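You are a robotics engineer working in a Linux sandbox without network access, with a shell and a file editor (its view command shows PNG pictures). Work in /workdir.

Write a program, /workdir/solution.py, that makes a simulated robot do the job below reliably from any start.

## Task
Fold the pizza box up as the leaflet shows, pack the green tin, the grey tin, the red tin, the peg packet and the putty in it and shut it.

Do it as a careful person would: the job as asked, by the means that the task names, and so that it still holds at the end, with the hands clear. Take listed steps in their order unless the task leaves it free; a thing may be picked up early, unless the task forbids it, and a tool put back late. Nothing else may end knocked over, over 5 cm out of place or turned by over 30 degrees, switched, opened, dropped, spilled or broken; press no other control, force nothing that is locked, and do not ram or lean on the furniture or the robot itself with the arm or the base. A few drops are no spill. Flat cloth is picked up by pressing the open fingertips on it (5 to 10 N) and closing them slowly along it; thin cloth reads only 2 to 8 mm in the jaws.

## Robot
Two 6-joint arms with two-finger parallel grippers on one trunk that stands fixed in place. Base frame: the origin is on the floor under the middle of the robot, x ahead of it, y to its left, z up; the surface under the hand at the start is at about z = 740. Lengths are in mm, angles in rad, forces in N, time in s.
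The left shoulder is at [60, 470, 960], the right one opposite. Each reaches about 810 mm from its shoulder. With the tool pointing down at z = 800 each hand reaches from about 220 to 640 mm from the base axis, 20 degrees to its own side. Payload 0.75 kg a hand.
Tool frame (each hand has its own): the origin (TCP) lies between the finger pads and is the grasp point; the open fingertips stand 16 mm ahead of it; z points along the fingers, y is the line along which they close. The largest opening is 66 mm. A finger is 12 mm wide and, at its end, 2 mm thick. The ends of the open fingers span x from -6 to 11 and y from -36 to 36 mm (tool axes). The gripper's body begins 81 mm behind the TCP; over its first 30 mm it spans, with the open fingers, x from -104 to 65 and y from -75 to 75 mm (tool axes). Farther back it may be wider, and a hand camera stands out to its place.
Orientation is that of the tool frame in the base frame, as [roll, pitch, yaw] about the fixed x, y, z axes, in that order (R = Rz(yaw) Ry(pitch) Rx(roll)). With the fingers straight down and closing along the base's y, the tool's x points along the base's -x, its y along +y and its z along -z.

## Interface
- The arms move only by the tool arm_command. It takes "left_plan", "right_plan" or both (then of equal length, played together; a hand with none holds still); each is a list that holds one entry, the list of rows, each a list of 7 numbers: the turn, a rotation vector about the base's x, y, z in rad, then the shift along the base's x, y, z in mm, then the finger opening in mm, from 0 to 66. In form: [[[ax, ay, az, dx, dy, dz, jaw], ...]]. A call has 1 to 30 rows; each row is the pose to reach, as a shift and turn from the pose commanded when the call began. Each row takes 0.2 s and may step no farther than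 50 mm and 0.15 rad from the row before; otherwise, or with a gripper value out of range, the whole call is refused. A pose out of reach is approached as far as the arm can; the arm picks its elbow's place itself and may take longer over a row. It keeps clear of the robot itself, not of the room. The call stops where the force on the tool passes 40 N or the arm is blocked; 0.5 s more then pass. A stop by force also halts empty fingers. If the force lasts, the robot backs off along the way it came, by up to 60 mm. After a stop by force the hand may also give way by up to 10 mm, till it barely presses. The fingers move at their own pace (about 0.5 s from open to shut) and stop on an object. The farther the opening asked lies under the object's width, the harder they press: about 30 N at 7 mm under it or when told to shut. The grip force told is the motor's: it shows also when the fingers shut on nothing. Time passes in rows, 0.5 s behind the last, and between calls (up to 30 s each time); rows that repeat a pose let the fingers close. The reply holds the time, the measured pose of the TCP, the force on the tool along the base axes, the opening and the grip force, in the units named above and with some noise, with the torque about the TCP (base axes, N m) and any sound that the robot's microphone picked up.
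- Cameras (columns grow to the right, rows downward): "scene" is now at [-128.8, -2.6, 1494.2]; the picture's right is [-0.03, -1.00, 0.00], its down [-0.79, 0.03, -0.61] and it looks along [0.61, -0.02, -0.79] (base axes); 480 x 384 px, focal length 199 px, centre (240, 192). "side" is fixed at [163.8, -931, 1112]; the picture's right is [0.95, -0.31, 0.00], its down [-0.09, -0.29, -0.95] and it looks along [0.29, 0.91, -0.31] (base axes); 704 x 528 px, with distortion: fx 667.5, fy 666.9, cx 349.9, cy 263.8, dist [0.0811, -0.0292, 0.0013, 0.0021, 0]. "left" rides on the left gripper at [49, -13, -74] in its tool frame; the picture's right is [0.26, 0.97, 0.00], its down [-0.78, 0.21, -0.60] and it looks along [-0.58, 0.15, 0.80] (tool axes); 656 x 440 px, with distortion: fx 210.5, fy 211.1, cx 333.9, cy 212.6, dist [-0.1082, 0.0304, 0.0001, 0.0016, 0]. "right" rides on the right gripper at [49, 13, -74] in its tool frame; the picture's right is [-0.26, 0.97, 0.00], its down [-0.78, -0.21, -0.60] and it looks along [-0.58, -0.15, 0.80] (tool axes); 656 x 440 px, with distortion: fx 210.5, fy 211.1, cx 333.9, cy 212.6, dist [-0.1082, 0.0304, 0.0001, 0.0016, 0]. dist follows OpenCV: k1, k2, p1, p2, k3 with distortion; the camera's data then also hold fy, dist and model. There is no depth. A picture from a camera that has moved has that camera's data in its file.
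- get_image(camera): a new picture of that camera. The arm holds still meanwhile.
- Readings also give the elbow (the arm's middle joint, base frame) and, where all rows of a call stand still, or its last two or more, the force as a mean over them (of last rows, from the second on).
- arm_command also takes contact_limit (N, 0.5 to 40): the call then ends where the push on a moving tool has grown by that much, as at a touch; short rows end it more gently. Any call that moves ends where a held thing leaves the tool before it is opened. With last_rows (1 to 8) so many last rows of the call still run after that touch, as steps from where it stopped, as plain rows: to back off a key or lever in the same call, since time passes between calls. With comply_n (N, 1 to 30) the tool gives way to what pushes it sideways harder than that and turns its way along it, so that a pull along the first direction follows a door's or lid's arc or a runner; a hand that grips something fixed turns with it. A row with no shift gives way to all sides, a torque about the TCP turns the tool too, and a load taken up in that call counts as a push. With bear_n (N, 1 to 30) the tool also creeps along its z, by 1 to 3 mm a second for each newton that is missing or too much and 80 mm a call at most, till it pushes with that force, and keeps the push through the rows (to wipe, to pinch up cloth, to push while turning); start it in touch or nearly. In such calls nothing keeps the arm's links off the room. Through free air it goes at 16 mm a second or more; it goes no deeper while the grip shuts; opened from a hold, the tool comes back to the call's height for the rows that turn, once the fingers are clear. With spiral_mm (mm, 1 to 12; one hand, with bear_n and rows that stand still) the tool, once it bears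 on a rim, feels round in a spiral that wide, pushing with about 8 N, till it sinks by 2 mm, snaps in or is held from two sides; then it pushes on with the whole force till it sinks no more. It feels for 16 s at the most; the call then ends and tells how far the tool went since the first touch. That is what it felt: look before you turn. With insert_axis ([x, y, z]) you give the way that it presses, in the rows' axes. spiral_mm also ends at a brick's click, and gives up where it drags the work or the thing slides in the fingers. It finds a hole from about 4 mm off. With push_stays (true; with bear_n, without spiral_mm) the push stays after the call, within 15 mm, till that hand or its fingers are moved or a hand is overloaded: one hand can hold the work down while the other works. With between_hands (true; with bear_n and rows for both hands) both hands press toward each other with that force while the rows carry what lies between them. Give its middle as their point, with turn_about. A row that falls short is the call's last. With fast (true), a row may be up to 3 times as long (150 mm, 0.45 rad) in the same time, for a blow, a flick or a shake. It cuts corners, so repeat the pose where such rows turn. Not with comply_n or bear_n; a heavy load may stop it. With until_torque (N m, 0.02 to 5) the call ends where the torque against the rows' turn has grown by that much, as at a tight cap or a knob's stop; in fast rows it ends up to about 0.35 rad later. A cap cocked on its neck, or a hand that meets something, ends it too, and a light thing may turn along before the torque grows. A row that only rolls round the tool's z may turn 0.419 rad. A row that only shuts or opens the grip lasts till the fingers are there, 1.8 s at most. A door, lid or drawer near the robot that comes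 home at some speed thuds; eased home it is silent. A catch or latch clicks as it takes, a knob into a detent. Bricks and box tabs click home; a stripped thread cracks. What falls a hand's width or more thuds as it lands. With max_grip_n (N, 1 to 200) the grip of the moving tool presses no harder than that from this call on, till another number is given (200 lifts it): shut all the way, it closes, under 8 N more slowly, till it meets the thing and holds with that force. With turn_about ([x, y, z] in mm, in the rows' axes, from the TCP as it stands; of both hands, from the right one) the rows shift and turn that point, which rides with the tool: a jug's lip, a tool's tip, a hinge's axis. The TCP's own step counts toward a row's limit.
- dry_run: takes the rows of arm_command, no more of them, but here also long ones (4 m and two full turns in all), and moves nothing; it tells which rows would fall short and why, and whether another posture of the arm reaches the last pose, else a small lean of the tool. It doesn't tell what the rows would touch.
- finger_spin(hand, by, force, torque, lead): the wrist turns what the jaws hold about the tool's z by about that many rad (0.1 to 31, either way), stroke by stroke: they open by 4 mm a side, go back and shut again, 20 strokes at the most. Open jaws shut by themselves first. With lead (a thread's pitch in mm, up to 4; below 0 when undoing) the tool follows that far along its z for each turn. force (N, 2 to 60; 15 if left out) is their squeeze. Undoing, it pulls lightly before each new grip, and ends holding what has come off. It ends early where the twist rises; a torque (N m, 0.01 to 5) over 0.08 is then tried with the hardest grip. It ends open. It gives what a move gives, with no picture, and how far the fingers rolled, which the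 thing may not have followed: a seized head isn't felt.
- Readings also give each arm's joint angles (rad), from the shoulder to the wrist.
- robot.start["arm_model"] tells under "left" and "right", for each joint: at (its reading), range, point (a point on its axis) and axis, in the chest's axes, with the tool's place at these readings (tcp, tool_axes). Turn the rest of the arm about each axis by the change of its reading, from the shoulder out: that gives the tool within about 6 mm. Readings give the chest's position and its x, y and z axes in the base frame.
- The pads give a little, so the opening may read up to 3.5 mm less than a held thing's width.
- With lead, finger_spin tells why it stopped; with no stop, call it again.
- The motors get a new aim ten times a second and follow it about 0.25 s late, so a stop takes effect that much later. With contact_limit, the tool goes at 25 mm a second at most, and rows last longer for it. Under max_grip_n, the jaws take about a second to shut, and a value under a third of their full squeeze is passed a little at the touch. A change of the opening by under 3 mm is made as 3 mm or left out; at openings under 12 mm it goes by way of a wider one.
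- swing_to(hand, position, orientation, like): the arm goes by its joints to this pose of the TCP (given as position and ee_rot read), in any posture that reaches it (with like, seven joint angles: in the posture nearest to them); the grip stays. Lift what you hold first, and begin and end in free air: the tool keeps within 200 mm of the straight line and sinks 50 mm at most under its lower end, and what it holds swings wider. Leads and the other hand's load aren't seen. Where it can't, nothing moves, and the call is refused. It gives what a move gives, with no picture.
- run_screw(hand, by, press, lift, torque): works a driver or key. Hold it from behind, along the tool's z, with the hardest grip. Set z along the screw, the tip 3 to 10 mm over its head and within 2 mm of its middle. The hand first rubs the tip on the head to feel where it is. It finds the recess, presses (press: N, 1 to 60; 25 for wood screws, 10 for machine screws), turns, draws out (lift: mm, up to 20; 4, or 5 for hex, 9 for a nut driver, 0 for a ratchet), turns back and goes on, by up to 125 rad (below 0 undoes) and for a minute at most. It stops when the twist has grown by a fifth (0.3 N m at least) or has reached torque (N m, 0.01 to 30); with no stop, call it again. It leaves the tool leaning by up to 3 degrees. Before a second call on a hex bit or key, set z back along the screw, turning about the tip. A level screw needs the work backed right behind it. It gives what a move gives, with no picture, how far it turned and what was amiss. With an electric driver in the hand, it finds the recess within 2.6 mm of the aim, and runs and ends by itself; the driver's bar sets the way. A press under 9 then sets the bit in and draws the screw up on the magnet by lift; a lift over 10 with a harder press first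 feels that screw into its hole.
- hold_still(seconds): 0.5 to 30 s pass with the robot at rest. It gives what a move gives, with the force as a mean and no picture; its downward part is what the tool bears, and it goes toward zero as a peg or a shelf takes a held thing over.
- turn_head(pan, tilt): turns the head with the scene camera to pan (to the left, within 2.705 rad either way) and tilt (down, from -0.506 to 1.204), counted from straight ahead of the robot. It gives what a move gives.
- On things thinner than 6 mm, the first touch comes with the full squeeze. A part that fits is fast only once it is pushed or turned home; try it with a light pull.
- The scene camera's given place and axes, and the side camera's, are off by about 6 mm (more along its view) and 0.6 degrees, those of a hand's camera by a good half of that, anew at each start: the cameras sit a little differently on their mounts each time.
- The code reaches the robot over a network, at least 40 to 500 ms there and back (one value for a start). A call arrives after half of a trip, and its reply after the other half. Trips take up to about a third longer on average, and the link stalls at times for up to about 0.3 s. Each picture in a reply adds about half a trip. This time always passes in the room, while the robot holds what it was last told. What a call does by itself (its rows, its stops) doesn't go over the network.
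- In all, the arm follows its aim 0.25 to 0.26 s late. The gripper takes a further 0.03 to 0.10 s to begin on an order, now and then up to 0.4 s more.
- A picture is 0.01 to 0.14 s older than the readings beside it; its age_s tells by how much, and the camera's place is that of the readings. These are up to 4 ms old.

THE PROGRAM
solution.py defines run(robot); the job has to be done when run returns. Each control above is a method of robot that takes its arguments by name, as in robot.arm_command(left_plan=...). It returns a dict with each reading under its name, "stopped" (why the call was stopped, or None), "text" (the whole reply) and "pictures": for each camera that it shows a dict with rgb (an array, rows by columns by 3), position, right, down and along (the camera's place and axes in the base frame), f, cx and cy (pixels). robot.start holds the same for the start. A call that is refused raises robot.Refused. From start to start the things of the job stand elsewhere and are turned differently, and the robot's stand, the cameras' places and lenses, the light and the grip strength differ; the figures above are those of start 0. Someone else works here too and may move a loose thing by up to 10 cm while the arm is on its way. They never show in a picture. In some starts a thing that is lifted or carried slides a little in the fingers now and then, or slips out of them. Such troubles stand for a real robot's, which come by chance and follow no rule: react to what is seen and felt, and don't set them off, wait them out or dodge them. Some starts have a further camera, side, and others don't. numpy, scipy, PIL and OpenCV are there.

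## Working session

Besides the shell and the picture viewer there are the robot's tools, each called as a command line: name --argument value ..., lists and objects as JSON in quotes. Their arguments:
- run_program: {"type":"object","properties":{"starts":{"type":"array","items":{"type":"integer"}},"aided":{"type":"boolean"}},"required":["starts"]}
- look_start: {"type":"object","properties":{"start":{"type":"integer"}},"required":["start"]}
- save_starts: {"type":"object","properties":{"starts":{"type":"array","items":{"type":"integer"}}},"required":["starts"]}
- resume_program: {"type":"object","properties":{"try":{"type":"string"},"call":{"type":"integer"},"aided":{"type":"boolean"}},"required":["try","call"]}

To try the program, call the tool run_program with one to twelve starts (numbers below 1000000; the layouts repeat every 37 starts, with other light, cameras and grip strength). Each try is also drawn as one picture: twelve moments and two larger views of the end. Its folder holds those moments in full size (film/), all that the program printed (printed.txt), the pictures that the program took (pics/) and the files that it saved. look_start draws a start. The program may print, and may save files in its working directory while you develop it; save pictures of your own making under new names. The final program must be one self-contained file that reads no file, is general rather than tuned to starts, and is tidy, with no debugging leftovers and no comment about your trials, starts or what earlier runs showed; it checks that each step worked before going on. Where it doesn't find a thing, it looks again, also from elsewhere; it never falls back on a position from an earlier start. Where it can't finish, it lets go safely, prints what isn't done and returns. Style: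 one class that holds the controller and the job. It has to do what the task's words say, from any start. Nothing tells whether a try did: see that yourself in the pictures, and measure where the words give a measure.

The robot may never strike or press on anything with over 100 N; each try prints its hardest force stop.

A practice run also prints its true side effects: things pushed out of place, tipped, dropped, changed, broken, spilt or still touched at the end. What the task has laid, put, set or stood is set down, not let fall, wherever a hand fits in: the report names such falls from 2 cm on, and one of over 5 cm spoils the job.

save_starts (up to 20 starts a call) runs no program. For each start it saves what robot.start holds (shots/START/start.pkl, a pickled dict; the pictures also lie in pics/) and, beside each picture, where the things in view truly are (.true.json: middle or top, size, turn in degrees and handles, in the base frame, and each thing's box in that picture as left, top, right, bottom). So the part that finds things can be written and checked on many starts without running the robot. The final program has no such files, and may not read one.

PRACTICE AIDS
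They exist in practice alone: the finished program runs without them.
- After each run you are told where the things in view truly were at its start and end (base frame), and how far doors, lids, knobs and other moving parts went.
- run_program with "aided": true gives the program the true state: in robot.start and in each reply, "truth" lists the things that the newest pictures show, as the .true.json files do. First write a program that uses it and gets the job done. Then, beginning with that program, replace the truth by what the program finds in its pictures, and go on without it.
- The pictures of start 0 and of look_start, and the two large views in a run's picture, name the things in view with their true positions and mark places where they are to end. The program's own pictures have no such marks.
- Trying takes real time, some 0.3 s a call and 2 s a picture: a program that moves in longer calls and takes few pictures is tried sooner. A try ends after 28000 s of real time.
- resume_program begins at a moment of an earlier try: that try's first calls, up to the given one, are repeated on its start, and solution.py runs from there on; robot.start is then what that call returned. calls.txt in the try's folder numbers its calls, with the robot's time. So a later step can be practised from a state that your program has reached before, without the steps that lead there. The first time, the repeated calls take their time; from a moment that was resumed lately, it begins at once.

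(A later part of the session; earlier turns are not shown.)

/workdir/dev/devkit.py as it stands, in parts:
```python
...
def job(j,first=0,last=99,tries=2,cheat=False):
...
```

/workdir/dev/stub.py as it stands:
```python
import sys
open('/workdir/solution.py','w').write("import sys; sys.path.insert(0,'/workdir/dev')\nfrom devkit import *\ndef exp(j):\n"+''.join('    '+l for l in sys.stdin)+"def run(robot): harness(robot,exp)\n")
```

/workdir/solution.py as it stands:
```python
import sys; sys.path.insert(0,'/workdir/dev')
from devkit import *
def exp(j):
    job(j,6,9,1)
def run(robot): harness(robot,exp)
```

```bash
cd /workdir; cat dev/devkit.py; cat s o py; ls dev
```

```text
"""dev harness: builds the program from src/, adds logging + checkpoints."""
import glob, pickle, os, time, json, sys, traceback
SRC=''.join(open(f).read() for f in sorted(glob.glob('/workdir/src/*.py')))
for _q in filter(None,os.environ.get('SUB','').split(';;')): _a,_b=_q.split('=>'); assert _a in SRC; SRC=SRC.replace(_a,_b)
_p=f'/tmp/built_{os.getpid()}.py'; open(_p,'w').write(SRC)
exec(compile(SRC,_p,'exec'))
np.set_printoptions(suppress=True,linewidth=200,precision=1)
TN={'front wall':'front','wall top':'top','inner wall':'inner','back wall':'back','lid':'lid','lid flap':'flap'}
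for a,b in(('left','far'),('right','near')):
    TN.update({a+' side':b+' side',a+' front ear':b+' front ear',a+' back ear':b+' back ear',a+' lid wing':b+' wing'})
SH={n:''.join(w[0] for w in n.split()).upper() if ' ' in n else n for n in PANELS}
def tangles(truth): return {TN[t['name'][10:]]:t['now'] for t in truth or [] if t['name'][10:] in TN and 'now' in t}
def tstr(truth):
    b=[t for t in truth or [] if t['name']=='pizza box']
    s='box %.0f %.0f %.0f y%.0f t%s '%(*b[0]['centre'],(b[0]['yaw'])%360-180,b[0]['tilt']) if b else ''
    return s+' '.join('%s=%.*f'%(SH[n],abs(a)<10,a) for n,a in sorted(tangles(truth).items()) if abs(a)>=.3)
class Spy:
    def __init__(s,robot,n=0): s._r=robot; s.Refused=robot.Refused; s.start=robot.start; s.n=n; s.log=[]; s.truth=robot.start.get('truth'); s.job=None; s.fits=[]; s.known={t['name']:dict(t,n=n) for t in s.truth or []}
    def __getattr__(s,name):
        def f(**kw):
            s.n+=1; r=getattr(s._r,name)(**kw); s.truth=r.get('truth'); s.known.update({t['name']:dict(t,n=s.n) for t in s.truth or []})
            s.log.append((s.n,name,kw,{k:v for k,v in r.items() if k!='pictures'},s.job.state() if s.job else None))
            if r.get('stopped'): print('  !! call',s.n,'stopped:',r['stopped'])
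            for k in r:
                if not k.startswith(('left','right','chest','head','stop')) and k not in('stopped','text','time','truth','pictures','taken'): print('  ** call',s.n,k,r[k])
            return r
        return f
class Dev(PizzaBoxJob):
    def __init__(s,robot):
        s.t0=time.time()
        if robot.start['time']>0.01:
            path=open('/workdir/dev/resume.txt').read().strip(); d=pickle.load(open(path,'rb'))
            s.robot=Spy(robot,d.pop('_n')); s.__dict__.update(d); s.reply=robot.start if 'left_position' in robot.start else d['reply']; s.resumed=True
        else: super().__init__(Spy(robot)); s.resumed=False
        s.robot.job=s
        for a in s.arms.values(): a.__dict__.setdefault('most_push',30)
        s.__dict__.setdefault('goal',WORK_PLACE)
    def state(s): return pickle.dumps(dict({k:v for k,v in s.__dict__.items() if k not in('robot','t0','reply')},_n=s.robot.n,reply={k:v for k,v in s.reply.items() if k!='pictures'}))
    def check(s,name):
        s.reply=s.robot.hold_still(seconds=.5); open(f'ck_{name}.pkl','wb').write(s.state()); print('CHECKPOINT',name,'call',s.robot.n,'t',s.reply['time'],'real',round(time.time()-s.t0))
    def err(s,h): return s.box()[:3,:3].T@(s.tip(h)[:3,3]-s.aim(h)[:3,3])
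    def say(s,tag,*hands,pics=()):
        for c in pics: s.look(c)
        print(f'[{s.robot.n}] {tag}',*[f"{h[0].upper()} {apply(inverse(s.box()),s.tip(h)[:3,3])} e{s.err(h)} g{s.reply[h+'_finger_gap']:.0f} f{np.round(s.reply[h+'_wrist_force']).astype(int)}" for h in hands],'|',*s.changed())
    dbg=say
    def changed(s):
        old=s.__dict__.setdefault('_old',{}); T=s.robot.truth; new={SH[n]:'%.*f'%(int(.5<abs(a)<5),a+.001) for n,a in tangles(T).items()}; new.update(box=tstr([t for t in T or [] if t['name']=='pizza box'])[4:-1])
        out=[f'{k}={v}' for k,v in sorted(new.items()) if v and old.get(k,'0').lstrip('-')!=v.lstrip('-')]; old.update(new); return out
    def true_place(s):
        b=[t for t in s.robot.truth or [] if t['name']=='pizza box']
        return np.array([b[0]['centre'][0]+5,b[0]['centre'][1]-.7,s.true_yaw(b[0])]) if b else s.place
    def true_yaw(s,b):
        P={t['name'][10:]:np.array(t['pivot'][:2]) for t in s.robot.truth if 'pivot' in t}
        if 'front wall' in P and 'back wall' in P: d=P['front wall']-P['back wall']; return (np.arctan2(-d[0],d[1])+np.radians(b['yaw']%360-180))/2
        return np.radians(b['yaw']%360-180)
    def locate(s):
        if hasattr(s,'dry'): return
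        s.place=s.true_place(); s.angles.update(tangles(s.robot.truth))
    def bm(s,speed=150,**paths): return s.move({h:p if isinstance(p,list) else [p] for h,p in paths.items()},speed)
def harness(robot,fn):
    j=Dev(robot); so=sys.stdout; sys.stdout=open('out.txt','w',buffering=1)
    open('built.py','w').write(SRC)
    try: fn(j)
    except Exception: traceback.print_exc(file=sys.stdout)
    finally: pickle.dump(j.robot.log,open('log.pkl','wb')); pickle.dump(j.robot.fits,open('fits.pkl','wb')); print('real',round(time.time()-j.t0)); sys.stdout=so
def loadpic(path):
    p=json.load(open(path[:-4]+'.json')); p['rgb']=cv2.imread(path)[:,:,::-1].copy(); return p


# ---- v2 harness: whole job with truth comparison
def _true_place(s):
    T=s.robot.known; b=T['pizza box']; yaw=np.radians(b['yaw']%360-180)
    return np.array([*b['centre'][:2],yaw])
def _tomine(s,p):
    F=s.__dict__.get('_fix',np.eye(4))@on_table(p); return np.array([F[0,3],F[1,3],np.arctan2(F[1,0],F[0,0])])
def _calibrate(s,views):
    r=PizzaBoxJob.calibrate(s,views)
    if s.robot.known: s._fix=s.box()@inverse(on_table(_true_place(s))); print('frame offset',(s.place-_true_place(s))*(1,1,57.3))
    return r
def _fit_box(s,views,moved):
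    if not s.robot.known: 
        q=PizzaBoxJob.fit_box(s,views,moved); print(f'[{s.robot.n}] fit {q:.2f}',s.place*(1,1,57.3),' '.join('%s=%.0f'%(SH[n],a) for n,a in s.angles.items() if a)); return q
    before=(s.place.copy(),dict(s.angles)); q=PizzaBoxJob.fit_box(s,views,moved)
    tp=_tomine(s,_true_place(s)); ta=tangles(list(s.robot.known.values())); fresh=tangles([t for t in s.robot.known.values() if t['n']>=s.robot.n-2])
    s.robot.fits.append(dict(n=s.robot.n,before=before,moved=moved,place=tp,angles=ta,fresh=fresh,errors=pickle.loads(pickle.dumps(s.errors))))
    e=(s.place-tp)*(1,1,57.3); bad={n:a for n,a in fresh.items() if abs(a-s.angles[n])>2.5}
    print(f'[{s.robot.n}] fit {q:.2f}',s.place*(1,1,57.3),'err',e,' '.join('%s=%.0f(%.0f)'%(SH[n],s.angles[n],a) for n,a in fresh.items() if n in bad or n in moved))
    if CHEAT:
        if np.abs(e).max()>3: s.place=tp; print('  CHEAT place')
        s.angles.update({n:a for n,a in bad.items() if abs(a-s.angles[n])>4}); q=1
    return q
CHEAT=False
Dev.calibrate=_calibrate; Dev.fit_box=_fit_box; del Dev.locate
def _dbg(s,tag,*hands,pics=(),thing=None):
    if thing in s.robot.known:
        t=s.robot.known[thing]; p=_tomine(s,[*t['centre'][:2],np.radians(t['yaw'])]); e=(s.things[thing]-p)*(1,1,57.3); e[2]=0 if THINGS[thing].round else (e[2]+90)%180-90
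        tag+=f" err {e} z {t['centre'][2]:.0f} tilt {t['tilt']}"
    s.say(tag,*hands,pics=pics)
Dev.dbg=_dbg
def job(j,first=0,last=99,tries=2,cheat=False):
    global CHEAT; CHEAT=cheat
    for k,(title,step) in enumerate(j.steps()):
        if first<=k<=last:
            print('== STEP',k,title)
            if not j.attempt(title,step,tries):
                print('FAILED',k,title); j.say('end',pics=['scene']); return
            j.check(str(k))
    print('FINISHED')
#!/bin/bash
/workdir/o $1 | grep -E "^==.*runs|Trouble|FAILED|FINISHED|Error|^real|CHEAT|!!" | cut -c1-150
#!/bin/bash
n=${1:-$(ls /workdir/runs | tail -1 | cut -d_ -f1)}
for d in /workdir/runs/${n}*; do echo "== $d"; cat $d/out.txt; done
#!/bin/bash
cd /workdir; rm -f tmp/a.png; PYTHONPATH=$PYTHONPATH:/workdir/dev exec python3 "$@"
__pycache__
at.py
devkit.py
dry.py
dry2.py
ed.py
flat.py
lib0.py
resume.txt
sheet.py
stub.py
vis.py
```

```bash
cd /workdir; cp -r src tmp/src_ctx8_start; python3 dev/stub.py <<'E'
job(j,0,99,4)
E
cat solution.py; df -h /workdir | tail -1; du -sh runs
```

```text
import sys; sys.path.insert(0,'/workdir/dev')
from devkit import *
def exp(j):
    job(j,0,99,4)
def run(robot): harness(robot,exp)
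/dev/vda        252G  2.9G   79G   4% /
1.4G	runs
```

run_program --starts '[2,6,8,14,15,16,17,18,19,37,38,40]' --aided true

```text
start 2: the program ran to its end; ended at 927 s after 359 calls; force stops 0; side effects: none; picture: runs/062_start2/film.png
truly, at the start (base frame, mm): pizza box middle [361.0, -26.0, 741.0], turned -178.0 degrees; green tin middle [562.0, 15.0, 752.0], turned 104.0 degrees; pizza box inside top [361.0, -28.0, 743.0], turned -178.0 degrees; grey tin middle [579.0, 99.0, 752.0], turned 154.0 degrees; red tin middle [635.0, 72.0, 752.0], turned 96.0 degrees; peg packet middle [601.0, -87.0, 749.0], turned 168.0 degrees; putty middle [592.0, -183.0, 750.0], turned 64.0 degrees; pizza box inner wall middle [354.0, 156.0, 741.0], turned to -0.0 degrees (shut 90.0, open 0.0); pizza box wall top middle [355.0, 127.0, 741.0], turned to -0.0 degrees (shut 90.0, open 0.0); pizza box front wall middle [356.0, 97.0, 741.0], turned to -0.0 degrees (shut 90.0, open 0.0); pizza box right front ear middle [238.0, 92.0, 741.0], turned to -0.0 degrees (shut 90.0, open 0.0); pizza box back wall middle [366.0, -149.0, 741.0], turned to -0.0 degrees (shut 90.0, open 0.0); pizza box right back ear middle [248.0, -153.0, 741.0], turned to 0.0 degrees (shut 90.0, open 0.0); pizza box left front ear middle [474.0, 101.0, 741.0], turned to -0.0 degrees (shut 90.0, open 0.0); pizza box right side middle [243.0, -31.0, 741.0], turned to 0.0 degrees (shut 90.0, open 0.0); pizza box lid middle [371.0, -267.0, 741.0], turned to 0.0 degrees (shut 90.0, open 0.0)
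truly, at the end (base frame, mm): pizza box middle [340.0, -5.0, 741.0], turned -179.0 degrees; green tin middle [340.0, 40.0, 755.0], turned 165.0 degrees; pizza box inside top [340.0, -7.0, 743.0], turned -179.0 degrees; grey tin middle [390.0, 24.0, 755.0], turned -175.0 degrees; red tin middle [283.0, 12.0, 755.0], turned -53.0 degrees; peg packet middle [372.0, -39.0, 752.0], turned 119.0 degrees; putty middle [300.0, -51.0, 753.0], turned -119.0 degrees; pizza box wall top middle [338.0, 89.0, 795.0], turned to 87.0 degrees (shut 90.0, open 0.0); pizza box left front ear middle [400.0, 90.0, 768.0], turned to 89.6 degrees (shut 90.0, open 0.0); pizza box front wall middle [338.0, 92.0, 768.0], turned to 89.5 degrees (shut 90.0, open 0.0); pizza box lid flap middle [338.0, 80.0, 771.0], turned to 86.9 degrees (shut 90.0, open 0.0); pizza box inner wall middle [338.0, 85.0, 769.0], turned to 92.2 degrees (shut 90.0, open 0.0); pizza box right front ear middle [276.0, 87.0, 768.0], turned to 89.6 degrees (shut 90.0, open 0.0); pizza box lid middle [340.0, -12.0, 794.0], turned to 92.9 degrees (shut 90.0, open 0.0); pizza box left lid wing middle [427.0, -7.0, 773.0], turned to 89.1 degrees (shut 90.0, open 0.0); pizza box left side middle [431.0, -3.0, 768.0], turned to 90.0 degrees (shut 90.0, open 0.0)
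truly, parts that move: pizza box inner wall turns from 90 (shut) to 0 (open) degrees: -0 at the start, -0 to 110.8 on the way, 92.2 at the end; pizza box wall top turns from 90 (shut) to 0 (open) degrees: -0 at the start, -0 to 96.9 on the way, 87 at the end; pizza box front wall turns from 90 (shut) to 0 (open) degrees: -0 at the start, -0 to 90.6 on the way, 89.5 at the end; pizza box right front ear turns from 90 (shut) to 0 (open) degrees: -0 at the start, -24.6 to 149.6 on the way, 89.6 at the end; pizza box back wall turns from 90 (shut) to 0 (open) degrees: -0 at the start, -0.5 to 90.5 on the way, 87.6 at the end; pizza box right back ear turns from 90 (shut) to 0 (open) degrees: 0 at the start, -24.6 to 149.6 on the way, 89.5 at the end; pizza box left front ear turns from 90 (shut) to 0 (open) degrees: -0 at the start, -23.4 to 149.2 on the way, 89.6 at the end; pizza box right side turns from 90 (shut) to 0 (open) degrees: 0 at the start, 0 to 145.1 on the way, 89.8 at the end

start 6: the program ran to its end; ended at 993 s after 378 calls; force stops 0; side effects: none; picture: runs/062_start6/film.png
truly, at the start (base frame, mm): pizza box middle [298.0, -21.0, 741.0], turned 171.0 degrees; green tin middle [472.0, -10.0, 752.0], turned -117.0 degrees; pizza box inside top [298.0, -23.0, 743.0], turned 171.0 degrees; grey tin middle [556.0, 36.0, 752.0], turned -68.0 degrees; red tin middle [474.0, 190.0, 752.0], turned 87.0 degrees; peg packet middle [482.0, -193.0, 749.0], turned 100.0 degrees; putty middle [564.0, -38.0, 750.0], turned 95.0 degrees; pizza box front wall middle [318.0, 101.0, 741.0], turned to -0.0 degrees (shut 90.0, open 0.0); pizza box wall top middle [323.0, 130.0, 741.0], turned to -0.0 degrees (shut 90.0, open 0.0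); pizza box inner wall middle [327.0, 159.0, 741.0], turned to -0.0 degrees (shut 90.0, open 0.0); pizza box left front ear middle [434.0, 81.0, 741.0], turned to -0.0 degrees (shut 90.0, open 0.0); pizza box right front ear middle [201.0, 119.0, 741.0], turned to -0.0 degrees (shut 90.0, open 0.0); pizza box back wall middle [278.0, -143.0, 741.0], turned to -0.0 degrees (shut 90.0, open 0.0); pizza box left side middle [415.0, -40.0, 741.0], turned to 0.0 degrees (shut 90.0, open 0.0); pizza box left back ear middle [395.0, -161.0, 741.0], turned to 0.0 degrees (shut 90.0, open 0.0); pizza box lid middle [259.0, -259.0, 741.0], turned to 0.0 degrees (shut 90.0, open 0.0)
truly, at the end (base frame, mm): pizza box middle [346.0, -11.0, 741.0], turned -180.0 degrees; green tin middle [344.0, 30.0, 755.0], turned 123.0 degrees; pizza box inside top [346.0, -13.0, 743.0], turned -180.0 degrees; grey tin middle [396.0, 7.0, 755.0], turned -8.0 degrees; red tin middle [289.0, 8.0, 755.0], turned 27.0 degrees; peg packet middle [307.0, -51.0, 752.0], turned 90.0 degrees; putty middle [380.0, -50.0, 753.0], turned 91.0 degrees; pizza box wall top middle [345.0, 82.0, 795.0], turned to 88.0 degrees (shut 90.0, open 0.0); pizza box left front ear middle [408.0, 82.0, 768.0], turned to 89.6 degrees (shut 90.0, open 0.0); pizza box front wall middle [345.0, 85.0, 768.0], turned to 89.5 degrees (shut 90.0, open 0.0); pizza box lid flap middle [345.0, 74.0, 770.0], turned to 86.8 degrees (shut 90.0, open 0.0); pizza box inner wall middle [345.0, 78.0, 769.0], turned to 91.2 degrees (shut 90.0, open 0.0); pizza box right front ear middle [283.0, 82.0, 768.0], turned to 89.6 degrees (shut 90.0, open 0.0); pizza box lid middle [346.0, -19.0, 793.0], turned to 93.0 degrees (shut 90.0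, open 0.0); pizza box left lid wing middle [433.0, -15.0, 772.0], turned to 89.2 degrees (shut 90.0, open 0.0); pizza box left side middle [437.0, -11.0, 768.0], turned to 89.9 degrees (shut 90.0, open 0.0)
truly, parts that move: pizza box front wall turns from 90 (shut) to 0 (open) degrees: -0 at the start, -0 to 90.6 on the way, 89.5 at the end; pizza box wall top turns from 90 (shut) to 0 (open) degrees: -0 at the start, -0 to 93.7 on the way, 88 at the end; pizza box inner wall turns from 90 (shut) to 0 (open) degrees: -0 at the start, -0 to 111.5 on the way, 91.2 at the end; pizza box left front ear turns from 90 (shut) to 0 (open) degrees: -0 at the start, -24.4 to 150 on the way, 89.6 at the end; pizza box right front ear turns from 90 (shut) to 0 (open) degrees: -0 at the start, -20.5 to 150 on the way, 89.6 at the end; pizza box back wall turns from 90 (shut) to 0 (open) degrees: -0 at the start, -0.9 to 90.5 on the way, 87.6 at the end; pizza box left side turns from 90 (shut) to 0 (open) degrees: 0 at the start, 0 to 145.1 on the way, 89.9 at the end; pizza box left back ear turns from 90 (shut) to 0 (open) degrees: 0 at the start, -24.4 to 150.3 on the way, 89.5 at the end

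start 8: the program ran to its end; ended at 962 s after 402 calls; force stops 2, the hardest at 40 N; side effects: none; picture: runs/062_start8/film.png
truly, at the start (base frame, mm): pizza box middle [307.0, -32.0, 741.0], turned -175.0 degrees; green tin middle [512.0, 142.0, 752.0], turned 95.0 degrees; pizza box inside top [307.0, -34.0, 743.0], turned -175.0 degrees; grey tin middle [590.0, 99.0, 752.0], turned 70.0 degrees; red tin middle [550.0, 37.0, 752.0], turned -116.0 degrees; peg packet middle [568.0, -86.0, 749.0], turned 172.0 degrees; putty middle [561.0, -206.0, 750.0], turned -53.0 degrees; pizza box back wall middle [319.0, -155.0, 741.0], turned to -0.0 degrees (shut 90.0, open 0.0); pizza box left back ear middle [436.0, -143.0, 741.0], turned to 0.0 degrees (shut 90.0, open 0.0); pizza box lid middle [330.0, -273.0, 741.0], turned to 0.0 degrees (shut 90.0, open 0.0); pizza box left lid wing middle [438.0, -266.0, 741.0], turned to 0.0 degrees (shut 90.0, open 0.0); pizza box left side middle [424.0, -21.0, 741.0], turned to 0.0 degrees (shut 90.0, open 0.0); pizza box wall top middle [292.0, 120.0, 741.0], turned to -0.0 degrees (shut 90.0, open 0.0); pizza box inner wall middle [289.0, 149.0, 741.0], turned to -0.0 degrees (shut 90.0, open 0.0); pizza box front wall middle [295.0, 90.0, 741.0], turned to -0.0 degrees (shut 90.0, open 0.0); pizza box right lid wing middle [223.0, -286.0, 741.0], turned to 0.0 degrees (shut 90.0, open 0.0)
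truly, at the end (base frame, mm): pizza box middle [337.0, -6.0, 741.0], turned -179.0 degrees; green tin middle [336.0, 37.0, 755.0], turned -144.0 degrees; pizza box inside top [337.0, -7.0, 743.0], turned -179.0 degrees; grey tin middle [391.0, 11.0, 755.0], turned 100.0 degrees; red tin middle [284.0, 12.0, 755.0], turned 95.0 degrees; peg packet middle [300.0, -46.0, 752.0], turned 90.0 degrees; putty middle [372.0, -43.0, 753.0], turned -88.0 degrees; pizza box wall top middle [335.0, 88.0, 795.0], turned to 87.0 degrees (shut 90.0, open 0.0); pizza box left front ear middle [398.0, 89.0, 768.0], turned to 89.6 degrees (shut 90.0, open 0.0); pizza box front wall middle [335.0, 91.0, 768.0], turned to 89.5 degrees (shut 90.0, open 0.0); pizza box lid flap middle [336.0, 80.0, 771.0], turned to 87.0 degrees (shut 90.0, open 0.0); pizza box inner wall middle [336.0, 84.0, 769.0], turned to 92.2 degrees (shut 90.0, open 0.0); pizza box lid middle [337.0, -13.0, 794.0], turned to 92.7 degrees (shut 90.0, open 0.0); pizza box left lid wing middle [424.0, -8.0, 773.0], turned to 89.0 degrees (shut 90.0, open 0.0); pizza box left side middle [428.0, -4.0, 768.0], turned to 89.9 degrees (shut 90.0, open 0.0); pizza box right lid wing middle [250.0, -11.0, 773.0], turned to 89.4 degrees (shut 90.0, open 0.0)
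truly, parts that move: pizza box back wall turns from 90 (shut) to 0 (open) degrees: -0 at the start, -0.7 to 90.5 on the way, 87.6 at the end; pizza box left back ear turns from 90 (shut) to 0 (open) degrees: 0 at the start, -24.9 to 150.5 on the way, 89.5 at the end; pizza box lid turns from 90 (shut) to 0 (open) degrees: 0 at the start, -6.7 to 92.7 on the way, 92.7 at the end; pizza box left lid wing turns from 90 (shut) to 0 (open) degrees: 0 at the start, 0 to 152.5 on the way, 89 at the end; pizza box left side turns from 90 (shut) to 0 (open) degrees: 0 at the start, 0 to 145.2 on the way, 89.9 at the end; pizza box wall top turns from 90 (shut) to 0 (open) degrees: -0 at the start, -0.1 to 96.5 on the way, 87 at the end; pizza box inner wall turns from 90 (shut) to 0 (open) degrees: -0 at the start, -0.9 to 110.9 on the way, 92.2 at the end; pizza box front wall turns from 90 (shut) to 0 (open) degrees: -0 at the start, -0 to 90.7 on the way, 89.5 at the end

start 14: the program ran to its end; ended at 595 s after 258 calls; force stops 0; side effects: none; picture: runs/062_start14/film.png
truly, at the start (base frame, mm): pizza box middle [378.0, 170.0, 741.0], turned 163.0 degrees; green tin middle [574.0, 114.0, 752.0], turned 24.0 degrees; pizza box inside top [378.0, 169.0, 743.0], turned 163.0 degrees; grey tin middle [693.0, 249.0, 752.0], turned 9.0 degrees; red tin middle [511.0, -119.0, 752.0], turned 59.0 degrees; peg packet middle [537.0, -22.0, 749.0], turned 119.0 degrees; putty middle [579.0, -140.0, 750.0], turned -73.0 degrees; pizza box front wall middle [415.0, 288.0, 741.0], turned to -0.0 degrees (shut 90.0, open 0.0); pizza box right side middle [266.0, 206.0, 741.0], turned to 0.0 degrees (shut 90.0, open 0.0); pizza box left side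 middle [491.0, 135.0, 741.0], turned to 0.0 degrees (shut 90.0, open 0.0); pizza box wall top middle [424.0, 316.0, 741.0], turned to 0.0 degrees (shut 90.0, open 0.0); pizza box back wall middle [342.0, 53.0, 741.0], turned to -0.0 degrees (shut 90.0, open 0.0); pizza box right front ear middle [302.0, 322.0, 741.0], turned to -0.0 degrees (shut 90.0, open 0.0); pizza box left front ear middle [528.0, 252.0, 741.0], turned to -0.0 degrees (shut 90.0, open 0.0); pizza box inner wall middle [433.0, 344.0, 741.0], turned to 0.0 degrees (shut 90.0, open 0.0); pizza box right back ear middle [229.0, 89.0, 741.0], turned to 0.0 degrees (shut 90.0, open 0.0)
truly, at the end (base frame, mm): pizza box middle [403.0, -13.0, 741.0], turned 176.0 degrees; green tin middle [574.0, 114.0, 752.0], turned 24.0 degrees; pizza box inside top [403.0, -15.0, 743.0], turned 176.0 degrees; grey tin middle [693.0, 249.0, 752.0], turned 9.0 degrees; red tin middle [569.0, -239.0, 752.0], turned -130.0 degrees; peg packet middle [528.0, -374.0, 749.0], turned 58.0 degrees; putty middle [579.0, -140.0, 750.0], turned -73.0 degrees; pizza box wall top middle [409.0, 80.0, 796.0], turned to 70.1 degrees (shut 90.0, open 0.0); pizza box inner wall middle [409.0, 75.0, 771.0], turned to 105.9 degrees (shut 90.0, open 0.0); pizza box front wall middle [409.0, 83.0, 768.0], turned to 89.6 degrees (shut 90.0, open 0.0); pizza box right front ear middle [346.0, 84.0, 769.0], turned to 89.6 degrees (shut 90.0, open 0.0); pizza box left front ear middle [472.0, 76.0, 769.0], turned to 89.6 degrees (shut 90.0, open 0.0); pizza box right side middle [311.0, -7.0, 768.0], turned to 88.3 degrees (shut 90.0, open 0.0); pizza box left side middle [495.0, -20.0, 768.0], turned to 88.3 degrees (shut 90.0, open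 0.0); pizza box back wall middle [394.0, -136.0, 741.0], turned to 0.0 degrees (shut 90.0, open 0.0); pizza box right back ear middle [302.0, -129.0, 768.0], turned to -1.0 degrees (shut 90.0, open 0.0)
truly, parts that move: pizza box front wall turns from 90 (shut) to 0 (open) degrees: -0 at the start, -0 to 90.6 on the way, 89.6 at the end; pizza box right side turns from 90 (shut) to 0 (open) degrees: 0 at the start, 0 to 141.3 on the way, 88.3 at the end; pizza box left side turns from 90 (shut) to 0 (open) degrees: 0 at the start, 0 to 145.7 on the way, 88.3 at the end; pizza box wall top turns from 90 (shut) to 0 (open) degrees: 0 at the start, 0 to 96.8 on the way, 70.1 at the end; pizza box back wall turns from 90 (shut) to 0 (open) degrees: -0 at the start, -0.2 to 0.9 on the way, 0 at the end; pizza box right front ear turns from 90 (shut) to 0 (open) degrees: -0 at the start, -15.1 to 149.6 on the way, 89.6 at the end; pizza box left front ear turns from 90 (shut) to 0 (open) degrees: -0 at the start, -26.2 to 149.6 on the way, 89.6 at the end; pizza box inner wall turns from 90 (shut) to 0 (open) degrees: 0 at the start, -0.7 to 109.8 on the way, 105.9 at the end

start 15: the program ran to its end; ended at 858 s after 353 calls; force stops 1, the hardest at 40 N; side effects: none; picture: runs/062_start15/film.png
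truly, at the start (base frame, mm): pizza box middle [337.0, -9.0, 741.0], turned 168.0 degrees; green tin middle [527.0, 163.0, 752.0], turned 107.0 degrees; pizza box inside top [337.0, -11.0, 743.0], turned 168.0 degrees; grey tin middle [509.0, 220.0, 752.0], turned 3.0 degrees; red tin middle [484.0, 302.0, 752.0], turned 34.0 degrees; peg packet middle [575.0, -122.0, 749.0], turned -14.0 degrees; putty middle [514.0, -259.0, 750.0], turned 97.0 degrees; pizza box back wall middle [312.0, -130.0, 741.0], turned to -0.0 degrees (shut 90.0, open 0.0); pizza box left back ear middle [428.0, -153.0, 741.0], turned to 0.0 degrees (shut 90.0, open 0.0); pizza box left side middle [453.0, -33.0, 741.0], turned to 0.0 degrees (shut 90.0, open 0.0); pizza box lid middle [288.0, -245.0, 741.0], turned to 0.0 degrees (shut 90.0, open 0.0); pizza box right back ear middle [197.0, -105.0, 741.0], turned to 0.0 degrees (shut 90.0, open 0.0); pizza box left lid wing middle [393.0, -271.0, 741.0], turned to 0.0 degrees (shut 90.0, open 0.0); pizza box inner wall middle [374.0, 170.0, 741.0], turned to -0.0 degrees (shut 90.0, open 0.0); pizza box wall top middle [368.0, 141.0, 741.0], turned to -0.0 degrees (shut 90.0, open 0.0); pizza box right side middle [221.0, 15.0, 741.0], turned to 0.0 degrees (shut 90.0, open 0.0)
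truly, at the end (base frame, mm): pizza box middle [347.0, -9.0, 741.0], turned -180.0 degrees; green tin middle [346.0, 33.0, 755.0], turned -133.0 degrees; pizza box inside top [347.0, -10.0, 743.0], turned -180.0 degrees; grey tin middle [293.0, 9.0, 755.0], turned -86.0 degrees; red tin middle [400.0, 10.0, 755.0], turned 34.0 degrees; peg packet middle [382.0, -50.0, 752.0], turned -61.0 degrees; putty middle [314.0, -48.0, 753.0], turned 31.0 degrees; pizza box wall top middle [347.0, 85.0, 795.0], turned to 87.7 degrees (shut 90.0, open 0.0); pizza box left front ear middle [409.0, 85.0, 768.0], turned to 89.6 degrees (shut 90.0, open 0.0); pizza box front wall middle [347.0, 88.0, 768.0], turned to 89.5 degrees (shut 90.0, open 0.0); pizza box lid flap middle [347.0, 76.0, 771.0], turned to 86.8 degrees (shut 90.0, open 0.0); pizza box inner wall middle [347.0, 81.0, 769.0], turned to 91.5 degrees (shut 90.0, open 0.0); pizza box right front ear middle [284.0, 84.0, 768.0], turned to 89.6 degrees (shut 90.0, open 0.0); pizza box lid middle [347.0, -16.0, 794.0], turned to 92.9 degrees (shut 90.0, open 0.0); pizza box left lid wing middle [435.0, -12.0, 773.0], turned to 88.9 degrees (shut 90.0, open 0.0); pizza box left side middle [439.0, -8.0, 768.0], turned to 89.6 degrees (shut 90.0, open 0.0)
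truly, parts that move: pizza box back wall turns from 90 (shut) to 0 (open) degrees: -0 at the start, -0.6 to 90.5 on the way, 87.6 at the end; pizza box left back ear turns from 90 (shut) to 0 (open) degrees: 0 at the start, -18 to 149.7 on the way, 89.5 at the end; pizza box left side turns from 90 (shut) to 0 (open) degrees: 0 at the start, 0 to 142.8 on the way, 89.6 at the end; pizza box lid turns from 90 (shut) to 0 (open) degrees: 0 at the start, -3.4 to 92.9 on the way, 92.9 at the end; pizza box right back ear turns from 90 (shut) to 0 (open) degrees: 0 at the start, -20.1 to 149.4 on the way, 89.5 at the end; pizza box left lid wing turns from 90 (shut) to 0 (open) degrees: 0 at the start, -0.1 to 153 on the way, 88.9 at the end; pizza box inner wall turns from 90 (shut) to 0 (open) degrees: -0 at the start, -0 to 111 on the way, 91.5 at the end; pizza box wall top turns from 90 (shut) to 0 (open) degrees: -0 at the start, -0 to 93.2 on the way, 87.7 at the end

start 16: the program ran to its end; ended at 987 s after 399 calls; force stops 0; side effects: none; picture: runs/062_start16/film.png
truly, at the start (base frame, mm): pizza box middle [343.0, -145.0, 741.0], turned -174.0 degrees; green tin middle [596.0, 126.0, 752.0], turned -126.0 degrees; pizza box inside top [343.0, -146.0, 743.0], turned -174.0 degrees; grey tin middle [570.0, -59.0, 752.0], turned -84.0 degrees; red tin middle [450.0, 110.0, 752.0], turned -9.0 degrees; peg packet middle [562.0, -138.0, 749.0], turned -131.0 degrees; putty middle [554.0, 9.0, 750.0], turned -139.0 degrees; pizza box back wall middle [355.0, -267.0, 741.0], turned to -0.0 degrees (shut 90.0, open 0.0); pizza box left side middle [461.0, -133.0, 741.0], turned to 0.0 degrees (shut 90.0, open 0.0); pizza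 box left back ear middle [473.0, -255.0, 741.0], turned to 0.0 degrees (shut 90.0, open 0.0); pizza box right side middle [225.0, -156.0, 741.0], turned to 0.0 degrees (shut 90.0, open 0.0); pizza box right back ear middle [238.0, -278.0, 741.0], turned to 0.0 degrees (shut 90.0, open 0.0); pizza box front wall middle [331.0, -22.0, 741.0], turned to -0.0 degrees (shut 90.0, open 0.0); pizza box lid middle [367.0, -385.0, 741.0], turned to 0.0 degrees (shut 90.0, open 0.0); pizza box left front ear middle [448.0, -11.0, 741.0], turned to -0.0 degrees (shut 90.0, open 0.0); pizza box wall top middle [328.0, 8.0, 741.0], turned to -0.0 degrees (shut 90.0, open 0.0)
truly, at the end (base frame, mm): pizza box middle [338.0, -9.0, 741.0], turned -179.0 degrees; green tin middle [339.0, 32.0, 755.0], turned -36.0 degrees; pizza box inside top [338.0, -11.0, 743.0], turned -179.0 degrees; grey tin middle [281.0, 9.0, 755.0], turned -114.0 degrees; red tin middle [395.0, 9.0, 755.0], turned -8.0 degrees; peg packet middle [373.0, -49.0, 752.0], turned -89.0 degrees; putty middle [302.0, -50.0, 753.0], turned 32.0 degrees; pizza box wall top middle [336.0, 84.0, 795.0], turned to 87.3 degrees (shut 90.0, open 0.0); pizza box left front ear middle [398.0, 85.0, 768.0], turned to 89.6 degrees (shut 90.0, open 0.0); pizza box front wall middle [336.0, 87.0, 768.0], turned to 89.5 degrees (shut 90.0, open 0.0); pizza box inner wall middle [336.0, 80.0, 769.0], turned to 91.9 degrees (shut 90.0, open 0.0); pizza box lid flap middle [336.0, 76.0, 770.0], turned to 86.7 degrees (shut 90.0, open 0.0); pizza box right front ear middle [274.0, 83.0, 768.0], turned to 89.6 degrees (shut 90.0, open 0.0); pizza box lid middle [338.0, -16.0, 793.0], turned to 93.1 degrees (shut 90.0, open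 0.0); pizza box left lid wing middle [425.0, -11.0, 772.0], turned to 89.5 degrees (shut 90.0, open 0.0); pizza box left side middle [430.0, -7.0, 768.0], turned to 89.6 degrees (shut 90.0, open 0.0)
truly, parts that move: pizza box back wall turns from 90 (shut) to 0 (open) degrees: -0 at the start, -0.7 to 90.5 on the way, 87.7 at the end; pizza box left side turns from 90 (shut) to 0 (open) degrees: 0 at the start, 0 to 145.8 on the way, 89.6 at the end; pizza box left back ear turns from 90 (shut) to 0 (open) degrees: 0 at the start, -26.5 to 149.9 on the way, 89.5 at the end; pizza box right side turns from 90 (shut) to 0 (open) degrees: 0 at the start, 0 to 144 on the way, 89.3 at the end; pizza box right back ear turns from 90 (shut) to 0 (open) degrees: 0 at the start, -21.6 to 149.8 on the way, 89.5 at the end; pizza box front wall turns from 90 (shut) to 0 (open) degrees: -0 at the start, -0 to 90.6 on the way, 89.5 at the end; pizza box lid turns from 90 (shut) to 0 (open) degrees: 0 at the start, -3.6 to 93.1 on the way, 93.1 at the end; pizza box left front ear turns from 90 (shut) to 0 (open) degrees: -0 at the start, -26.5 to 149.6 on the way, 89.6 at the end

start 17: the program ran to its end; ended at 1089 s after 461 calls; force stops 0; side effects: none; picture: runs/062_start17/film.png
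truly, at the start (base frame, mm): pizza box middle [358.0, -39.0, 741.0], turned -179.0 degrees; green tin middle [574.0, 63.0, 752.0], turned 6.0 degrees; pizza box inside top [358.0, -41.0, 743.0], turned -179.0 degrees; grey tin middle [562.0, -160.0, 752.0], turned 89.0 degrees; red tin middle [600.0, 165.0, 752.0], turned 110.0 degrees; peg packet middle [591.0, -55.0, 749.0], turned -96.0 degrees; putty middle [576.0, -321.0, 750.0], turned 152.0 degrees; pizza box back wall middle [361.0, -163.0, 741.0], turned to -0.0 degrees (shut 90.0, open 0.0); pizza box lid middle [363.0, -281.0, 741.0], turned to 0.0 degrees (shut 90.0, open 0.0); pizza box left back ear middle [479.0, -159.0, 741.0], turned to 0.0 degrees (shut 90.0, open 0.0); model hull middle [385.0, 630.0, 776.0], turned -90.0 degrees; pizza box right back ear middle [243.0, -165.0, 741.0], turned to 0.0 degrees (shut 90.0, open 0.0); pizza box left lid wing middle [471.0, -282.0, 741.0], turned to 0.0 degrees (shut 90.0, open 0.0); pizza box right lid wing middle [256.0, -287.0, 741.0], turned to 0.0 degrees (shut 90.0, open 0.0); pizza box left side middle [476.0, -37.0, 741.0], turned to 0.0 degrees (shut 90.0, open 0.0); mast tower middle [507.0, 680.0, 771.0], turned -90.0 degrees
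truly, at the end (base frame, mm): pizza box middle [342.0, -11.0, 741.0], turned -180.0 degrees; green tin middle [394.0, 19.0, 755.0], turned 66.0 degrees; pizza box inside top [342.0, -13.0, 743.0], turned -180.0 degrees; grey tin middle [287.0, 8.0, 755.0], turned 179.0 degrees; red tin middle [340.0, 20.0, 755.0], turned 170.0 degrees; peg packet middle [378.0, -50.0, 752.0], turned -90.0 degrees; putty middle [576.0, -321.0, 750.0], turned 152.0 degrees; pizza box left lid wing middle [431.0, -229.0, 829.0], turned to 88.4 degrees (shut 90.0, open 0.0); pizza box lid flap middle [343.0, -314.0, 873.0], turned to 69.9 degrees (shut 90.0, open 0.0); pizza box lid middle [343.0, -235.0, 809.0], turned to -1.1 degrees (shut 90.0, open 0.0); pizza box left front ear middle [404.0, 83.0, 768.0], turned to 89.6 degrees (shut 90.0, open 0.0); pizza box wall top middle [342.0, 83.0, 795.0], turned to 87.9 degrees (shut 90.0, open 0.0); pizza box left back ear middle [405.0, -105.0, 768.0], turned to 88.7 degrees (shut 90.0, open 0.0); pizza box right lid wing middle [255.0, -229.0, 829.0], turned to 88.4 degrees (shut 90.0, open 0.0); pizza box front wall middle [342.0, 86.0, 768.0], turned to 89.5 degrees (shut 90.0, open 0.0); pizza box inner wall middle [342.0, 79.0, 769.0], turned to 91.3 degrees (shut 90.0, open 0.0)
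truly, parts that move: pizza box back wall turns from 90 (shut) to 0 (open) degrees: -0 at the start, -0.4 to 76.5 on the way, 28.6 at the end; pizza box lid turns from 90 (shut) to 0 (open) degrees: 0 at the start, -5.5 to 15.2 on the way, -1.1 at the end; pizza box left back ear turns from 90 (shut) to 0 (open) degrees: 0 at the start, -25 to 150.1 on the way, 88.7 at the end; pizza box right back ear turns from 90 (shut) to 0 (open) degrees: 0 at the start, -15.2 to 149.5 on the way, 88.5 at the end; pizza box left lid wing turns from 90 (shut) to 0 (open) degrees: 0 at the start, -0.2 to 150.4 on the way, 88.4 at the end; pizza box right lid wing turns from 90 (shut) to 0 (open) degrees: 0 at the start, 0 to 148.5 on the way, 88.4 at the end; pizza box left side turns from 90 (shut) to 0 (open) degrees: 0 at the start, 0 to 145.3 on the way, 89.8 at the end; pizza box front wall turns from 90 (shut) to 0 (open) degrees: -0 at the start, -0 to 90.6 on the way, 89.5 at the end

start 18: the program ran to its end; ended at 1017 s after 431 calls; force stops 1, the hardest at 40 N; side effects: none; picture: runs/062_start18/film.png
truly, at the start (base frame, mm): pizza box middle [298.0, 91.0, 741.0], turned -159.0 degrees; green tin middle [562.0, 50.0, 752.0], turned 53.0 degrees; pizza box inside top [299.0, 89.0, 743.0], turned -159.0 degrees; grey tin middle [532.0, 220.0, 752.0], turned 174.0 degrees; red tin middle [496.0, 105.0, 752.0], turned -44.0 degrees; peg packet middle [554.0, -25.0, 749.0], turned -9.0 degrees; putty middle [571.0, -157.0, 750.0], turned 65.0 degrees; pizza box left front ear middle [366.0, 247.0, 741.0], turned to -0.0 degrees (shut 90.0, open 0.0); pizza box left side middle [409.0, 133.0, 741.0], turned to 0.0 degrees (shut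 90.0, open 0.0); pizza box lid middle [383.0, -135.0, 741.0], turned to 0.0 degrees (shut 90.0, open 0.0); pizza box right lid wing middle [283.0, -176.0, 741.0], turned to 0.0 degrees (shut 90.0, open 0.0); pizza box back wall middle [342.0, -24.0, 741.0], turned to -0.0 degrees (shut 90.0, open 0.0); pizza box front wall middle [255.0, 206.0, 741.0], turned to -0.0 degrees (shut 90.0, open 0.0); pizza box wall top middle [244.0, 234.0, 741.0], turned to -0.0 degrees (shut 90.0, open 0.0); pizza box right back ear middle [231.0, -65.0, 741.0], turned to 0.0 degrees (shut 90.0, open 0.0); pizza box inner wall middle [234.0, 262.0, 741.0], turned to -0.0 degrees (shut 90.0, open 0.0)
truly, at the end (base frame, mm): pizza box middle [344.0, -9.0, 741.0], turned -179.0 degrees; green tin middle [343.0, 35.0, 755.0], turned 174.0 degrees; pizza box inside top [344.0, -10.0, 743.0], turned -179.0 degrees; grey tin middle [290.0, 10.0, 755.0], turned 174.0 degrees; red tin middle [393.0, 12.0, 755.0], turned -73.0 degrees; peg packet middle [377.0, -43.0, 752.0], turned -88.0 degrees; putty middle [307.0, -50.0, 753.0], turned -88.0 degrees; pizza box wall top middle [342.0, 85.0, 795.0], turned to 86.8 degrees (shut 90.0, open 0.0); pizza box left front ear middle [405.0, 86.0, 768.0], turned to 89.6 degrees (shut 90.0, open 0.0); pizza box front wall middle [342.0, 88.0, 768.0], turned to 89.5 degrees (shut 90.0, open 0.0); pizza box lid flap middle [343.0, 77.0, 771.0], turned to 87.0 degrees (shut 90.0, open 0.0); pizza box inner wall middle [343.0, 81.0, 769.0], turned to 92.4 degrees (shut 90.0, open 0.0); pizza box lid middle [344.0, -16.0, 794.0], turned to 92.8 degrees (shut 90.0, open 0.0); pizza box left lid wing middle [431.0, -11.0, 773.0], turned to 89.3 degrees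 (shut 90.0, open 0.0); pizza box left side middle [436.0, -7.0, 768.0], turned to 89.8 degrees (shut 90.0, open 0.0); pizza box right lid wing middle [257.0, -14.0, 773.0], turned to 88.5 degrees (shut 90.0, open 0.0)
truly, parts that move: pizza box left front ear turns from 90 (shut) to 0 (open) degrees: -0 at the start, -24.3 to 149.5 on the way, 89.6 at the end; pizza box left side turns from 90 (shut) to 0 (open) degrees: 0 at the start, 0 to 145 on the way, 89.8 at the end; pizza box lid turns from 90 (shut) to 0 (open) degrees: 0 at the start, -5.4 to 92.8 on the way, 92.8 at the end; pizza box right lid wing turns from 90 (shut) to 0 (open) degrees: 0 at the start, 0 to 149.2 on the way, 88.5 at the end; pizza box back wall turns from 90 (shut) to 0 (open) degrees: -0 at the start, -0.8 to 90.5 on the way, 87.6 at the end; pizza box front wall turns from 90 (shut) to 0 (open) degrees: -0 at the start, -0 to 90.6 on the way, 89.5 at the end; pizza box wall top turns from 90 (shut) to 0 (open) degrees: -0 at the start, -0.1 to 97.1 on the way, 86.8 at the end; pizza box right back ear turns from 90 (shut) to 0 (open) degrees: 0 at the start, -17.9 to 149.9 on the way, 89.5 at the end

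start 19: the program ran to its end; ended at 1031 s after 410 calls; force stops 0; side effects: none; picture: runs/062_start19/film.png
truly, at the start (base frame, mm): pizza box middle [336.0, 38.0, 741.0], turned -180.0 degrees; green tin middle [530.0, 88.0, 752.0], turned 1.0 degrees; pizza box inside top [336.0, 36.0, 743.0], turned -180.0 degrees; grey tin middle [610.0, 200.0, 752.0], turned -116.0 degrees; red tin middle [539.0, 17.0, 752.0], turned 1.0 degrees; peg packet middle [563.0, -156.0, 749.0], turned 161.0 degrees; putty middle [535.0, -39.0, 750.0], turned 172.0 degrees; pizza box wall top middle [335.0, 191.0, 741.0], turned to -0.0 degrees (shut 90.0, open 0.0); pizza box inner wall middle [335.0, 221.0, 741.0], turned to -0.0 degrees (shut 90.0, open 0.0); pizza box front wall middle [335.0, 161.0, 741.0], turned to -0.0 degrees (shut 90.0, open 0.0); pizza box left front ear middle [453.0, 161.0, 741.0], turned to -0.0 degrees (shut 90.0, open 0.0); small gun middle [395.0, 346.0, 747.0], turned -90.0 degrees; small gun middle [345.0, 346.0, 747.0], turned -90.0 degrees; small gun middle [445.0, 346.0, 747.0], turned -90.0 degrees; pizza box right front ear middle [217.0, 160.0, 741.0], turned to -0.0 degrees (shut 90.0, open 0.0); pizza box left side middle [454.0, 39.0, 741.0], turned to 0.0 degrees (shut 90.0, open 0.0)
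truly, at the end (base frame, mm): pizza box middle [344.0, -10.0, 741.0], turned -180.0 degrees; green tin middle [344.0, 31.0, 755.0], turned -57.0 degrees; pizza box inside top [344.0, -12.0, 743.0], turned -180.0 degrees; grey tin middle [399.0, 6.0, 755.0], turned -86.0 degrees; red tin middle [289.0, 7.0, 755.0], turned -152.0 degrees; peg packet middle [381.0, -48.0, 752.0], turned 91.0 degrees; putty middle [309.0, -50.0, 753.0], turned -90.0 degrees; pizza box wall top middle [344.0, 83.0, 795.0], turned to 87.9 degrees (shut 90.0, open 0.0); pizza box left front ear middle [406.0, 83.0, 768.0], turned to 89.6 degrees (shut 90.0, open 0.0); pizza box front wall middle [344.0, 87.0, 768.0], turned to 89.5 degrees (shut 90.0, open 0.0); pizza box inner wall middle [344.0, 80.0, 769.0], turned to 91.3 degrees (shut 90.0, open 0.0); pizza box lid flap middle [344.0, 76.0, 766.0], turned to 87.7 degrees (shut 90.0, open 0.0); pizza box right front ear middle [282.0, 83.0, 768.0], turned to 89.6 degrees (shut 90.0, open 0.0); pizza box lid middle [344.0, -16.0, 791.0], turned to 92.4 degrees (shut 90.0, open 0.0); pizza box left lid wing middle [432.0, -13.0, 770.0], turned to 89.0 degrees (shut 90.0, open 0.0); pizza box left side middle [436.0, -10.0, 768.0], turned to 89.6 degrees (shut 90.0, open 0.0)
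truly, parts that move: pizza box wall top turns from 90 (shut) to 0 (open) degrees: -0 at the start, -0.2 to 96.9 on the way, 87.9 at the end; pizza box inner wall turns from 90 (shut) to 0 (open) degrees: -0 at the start, -0.3 to 110.6 on the way, 91.3 at the end; pizza box front wall turns from 90 (shut) to 0 (open) degrees: -0 at the start, -0 to 90.6 on the way, 89.5 at the end; pizza box left front ear turns from 90 (shut) to 0 (open) degrees: -0 at the start, -24.7 to 149.7 on the way, 89.6 at the end; pizza box right front ear turns from 90 (shut) to 0 (open) degrees: -0 at the start, -20.5 to 149.7 on the way, 89.6 at the end; pizza box left side turns from 90 (shut) to 0 (open) degrees: 0 at the start, 0 to 145.1 on the way, 89.6 at the end; pizza box lid turns from 90 (shut) to 0 (open) degrees: 0 at the start, -5.5 to 92.4 on the way, 92.4 at the end; pizza box right lid wing turns from 90 (shut) to 0 (open) degrees: 0 at the start, 0 to 146.3 on the way, 87.9 at the end

start 37: the program ran to its end; ended at 704 s after 271 calls; force stops 3, the hardest at 40 N; side effects: none; picture: runs/062_start37/film.png
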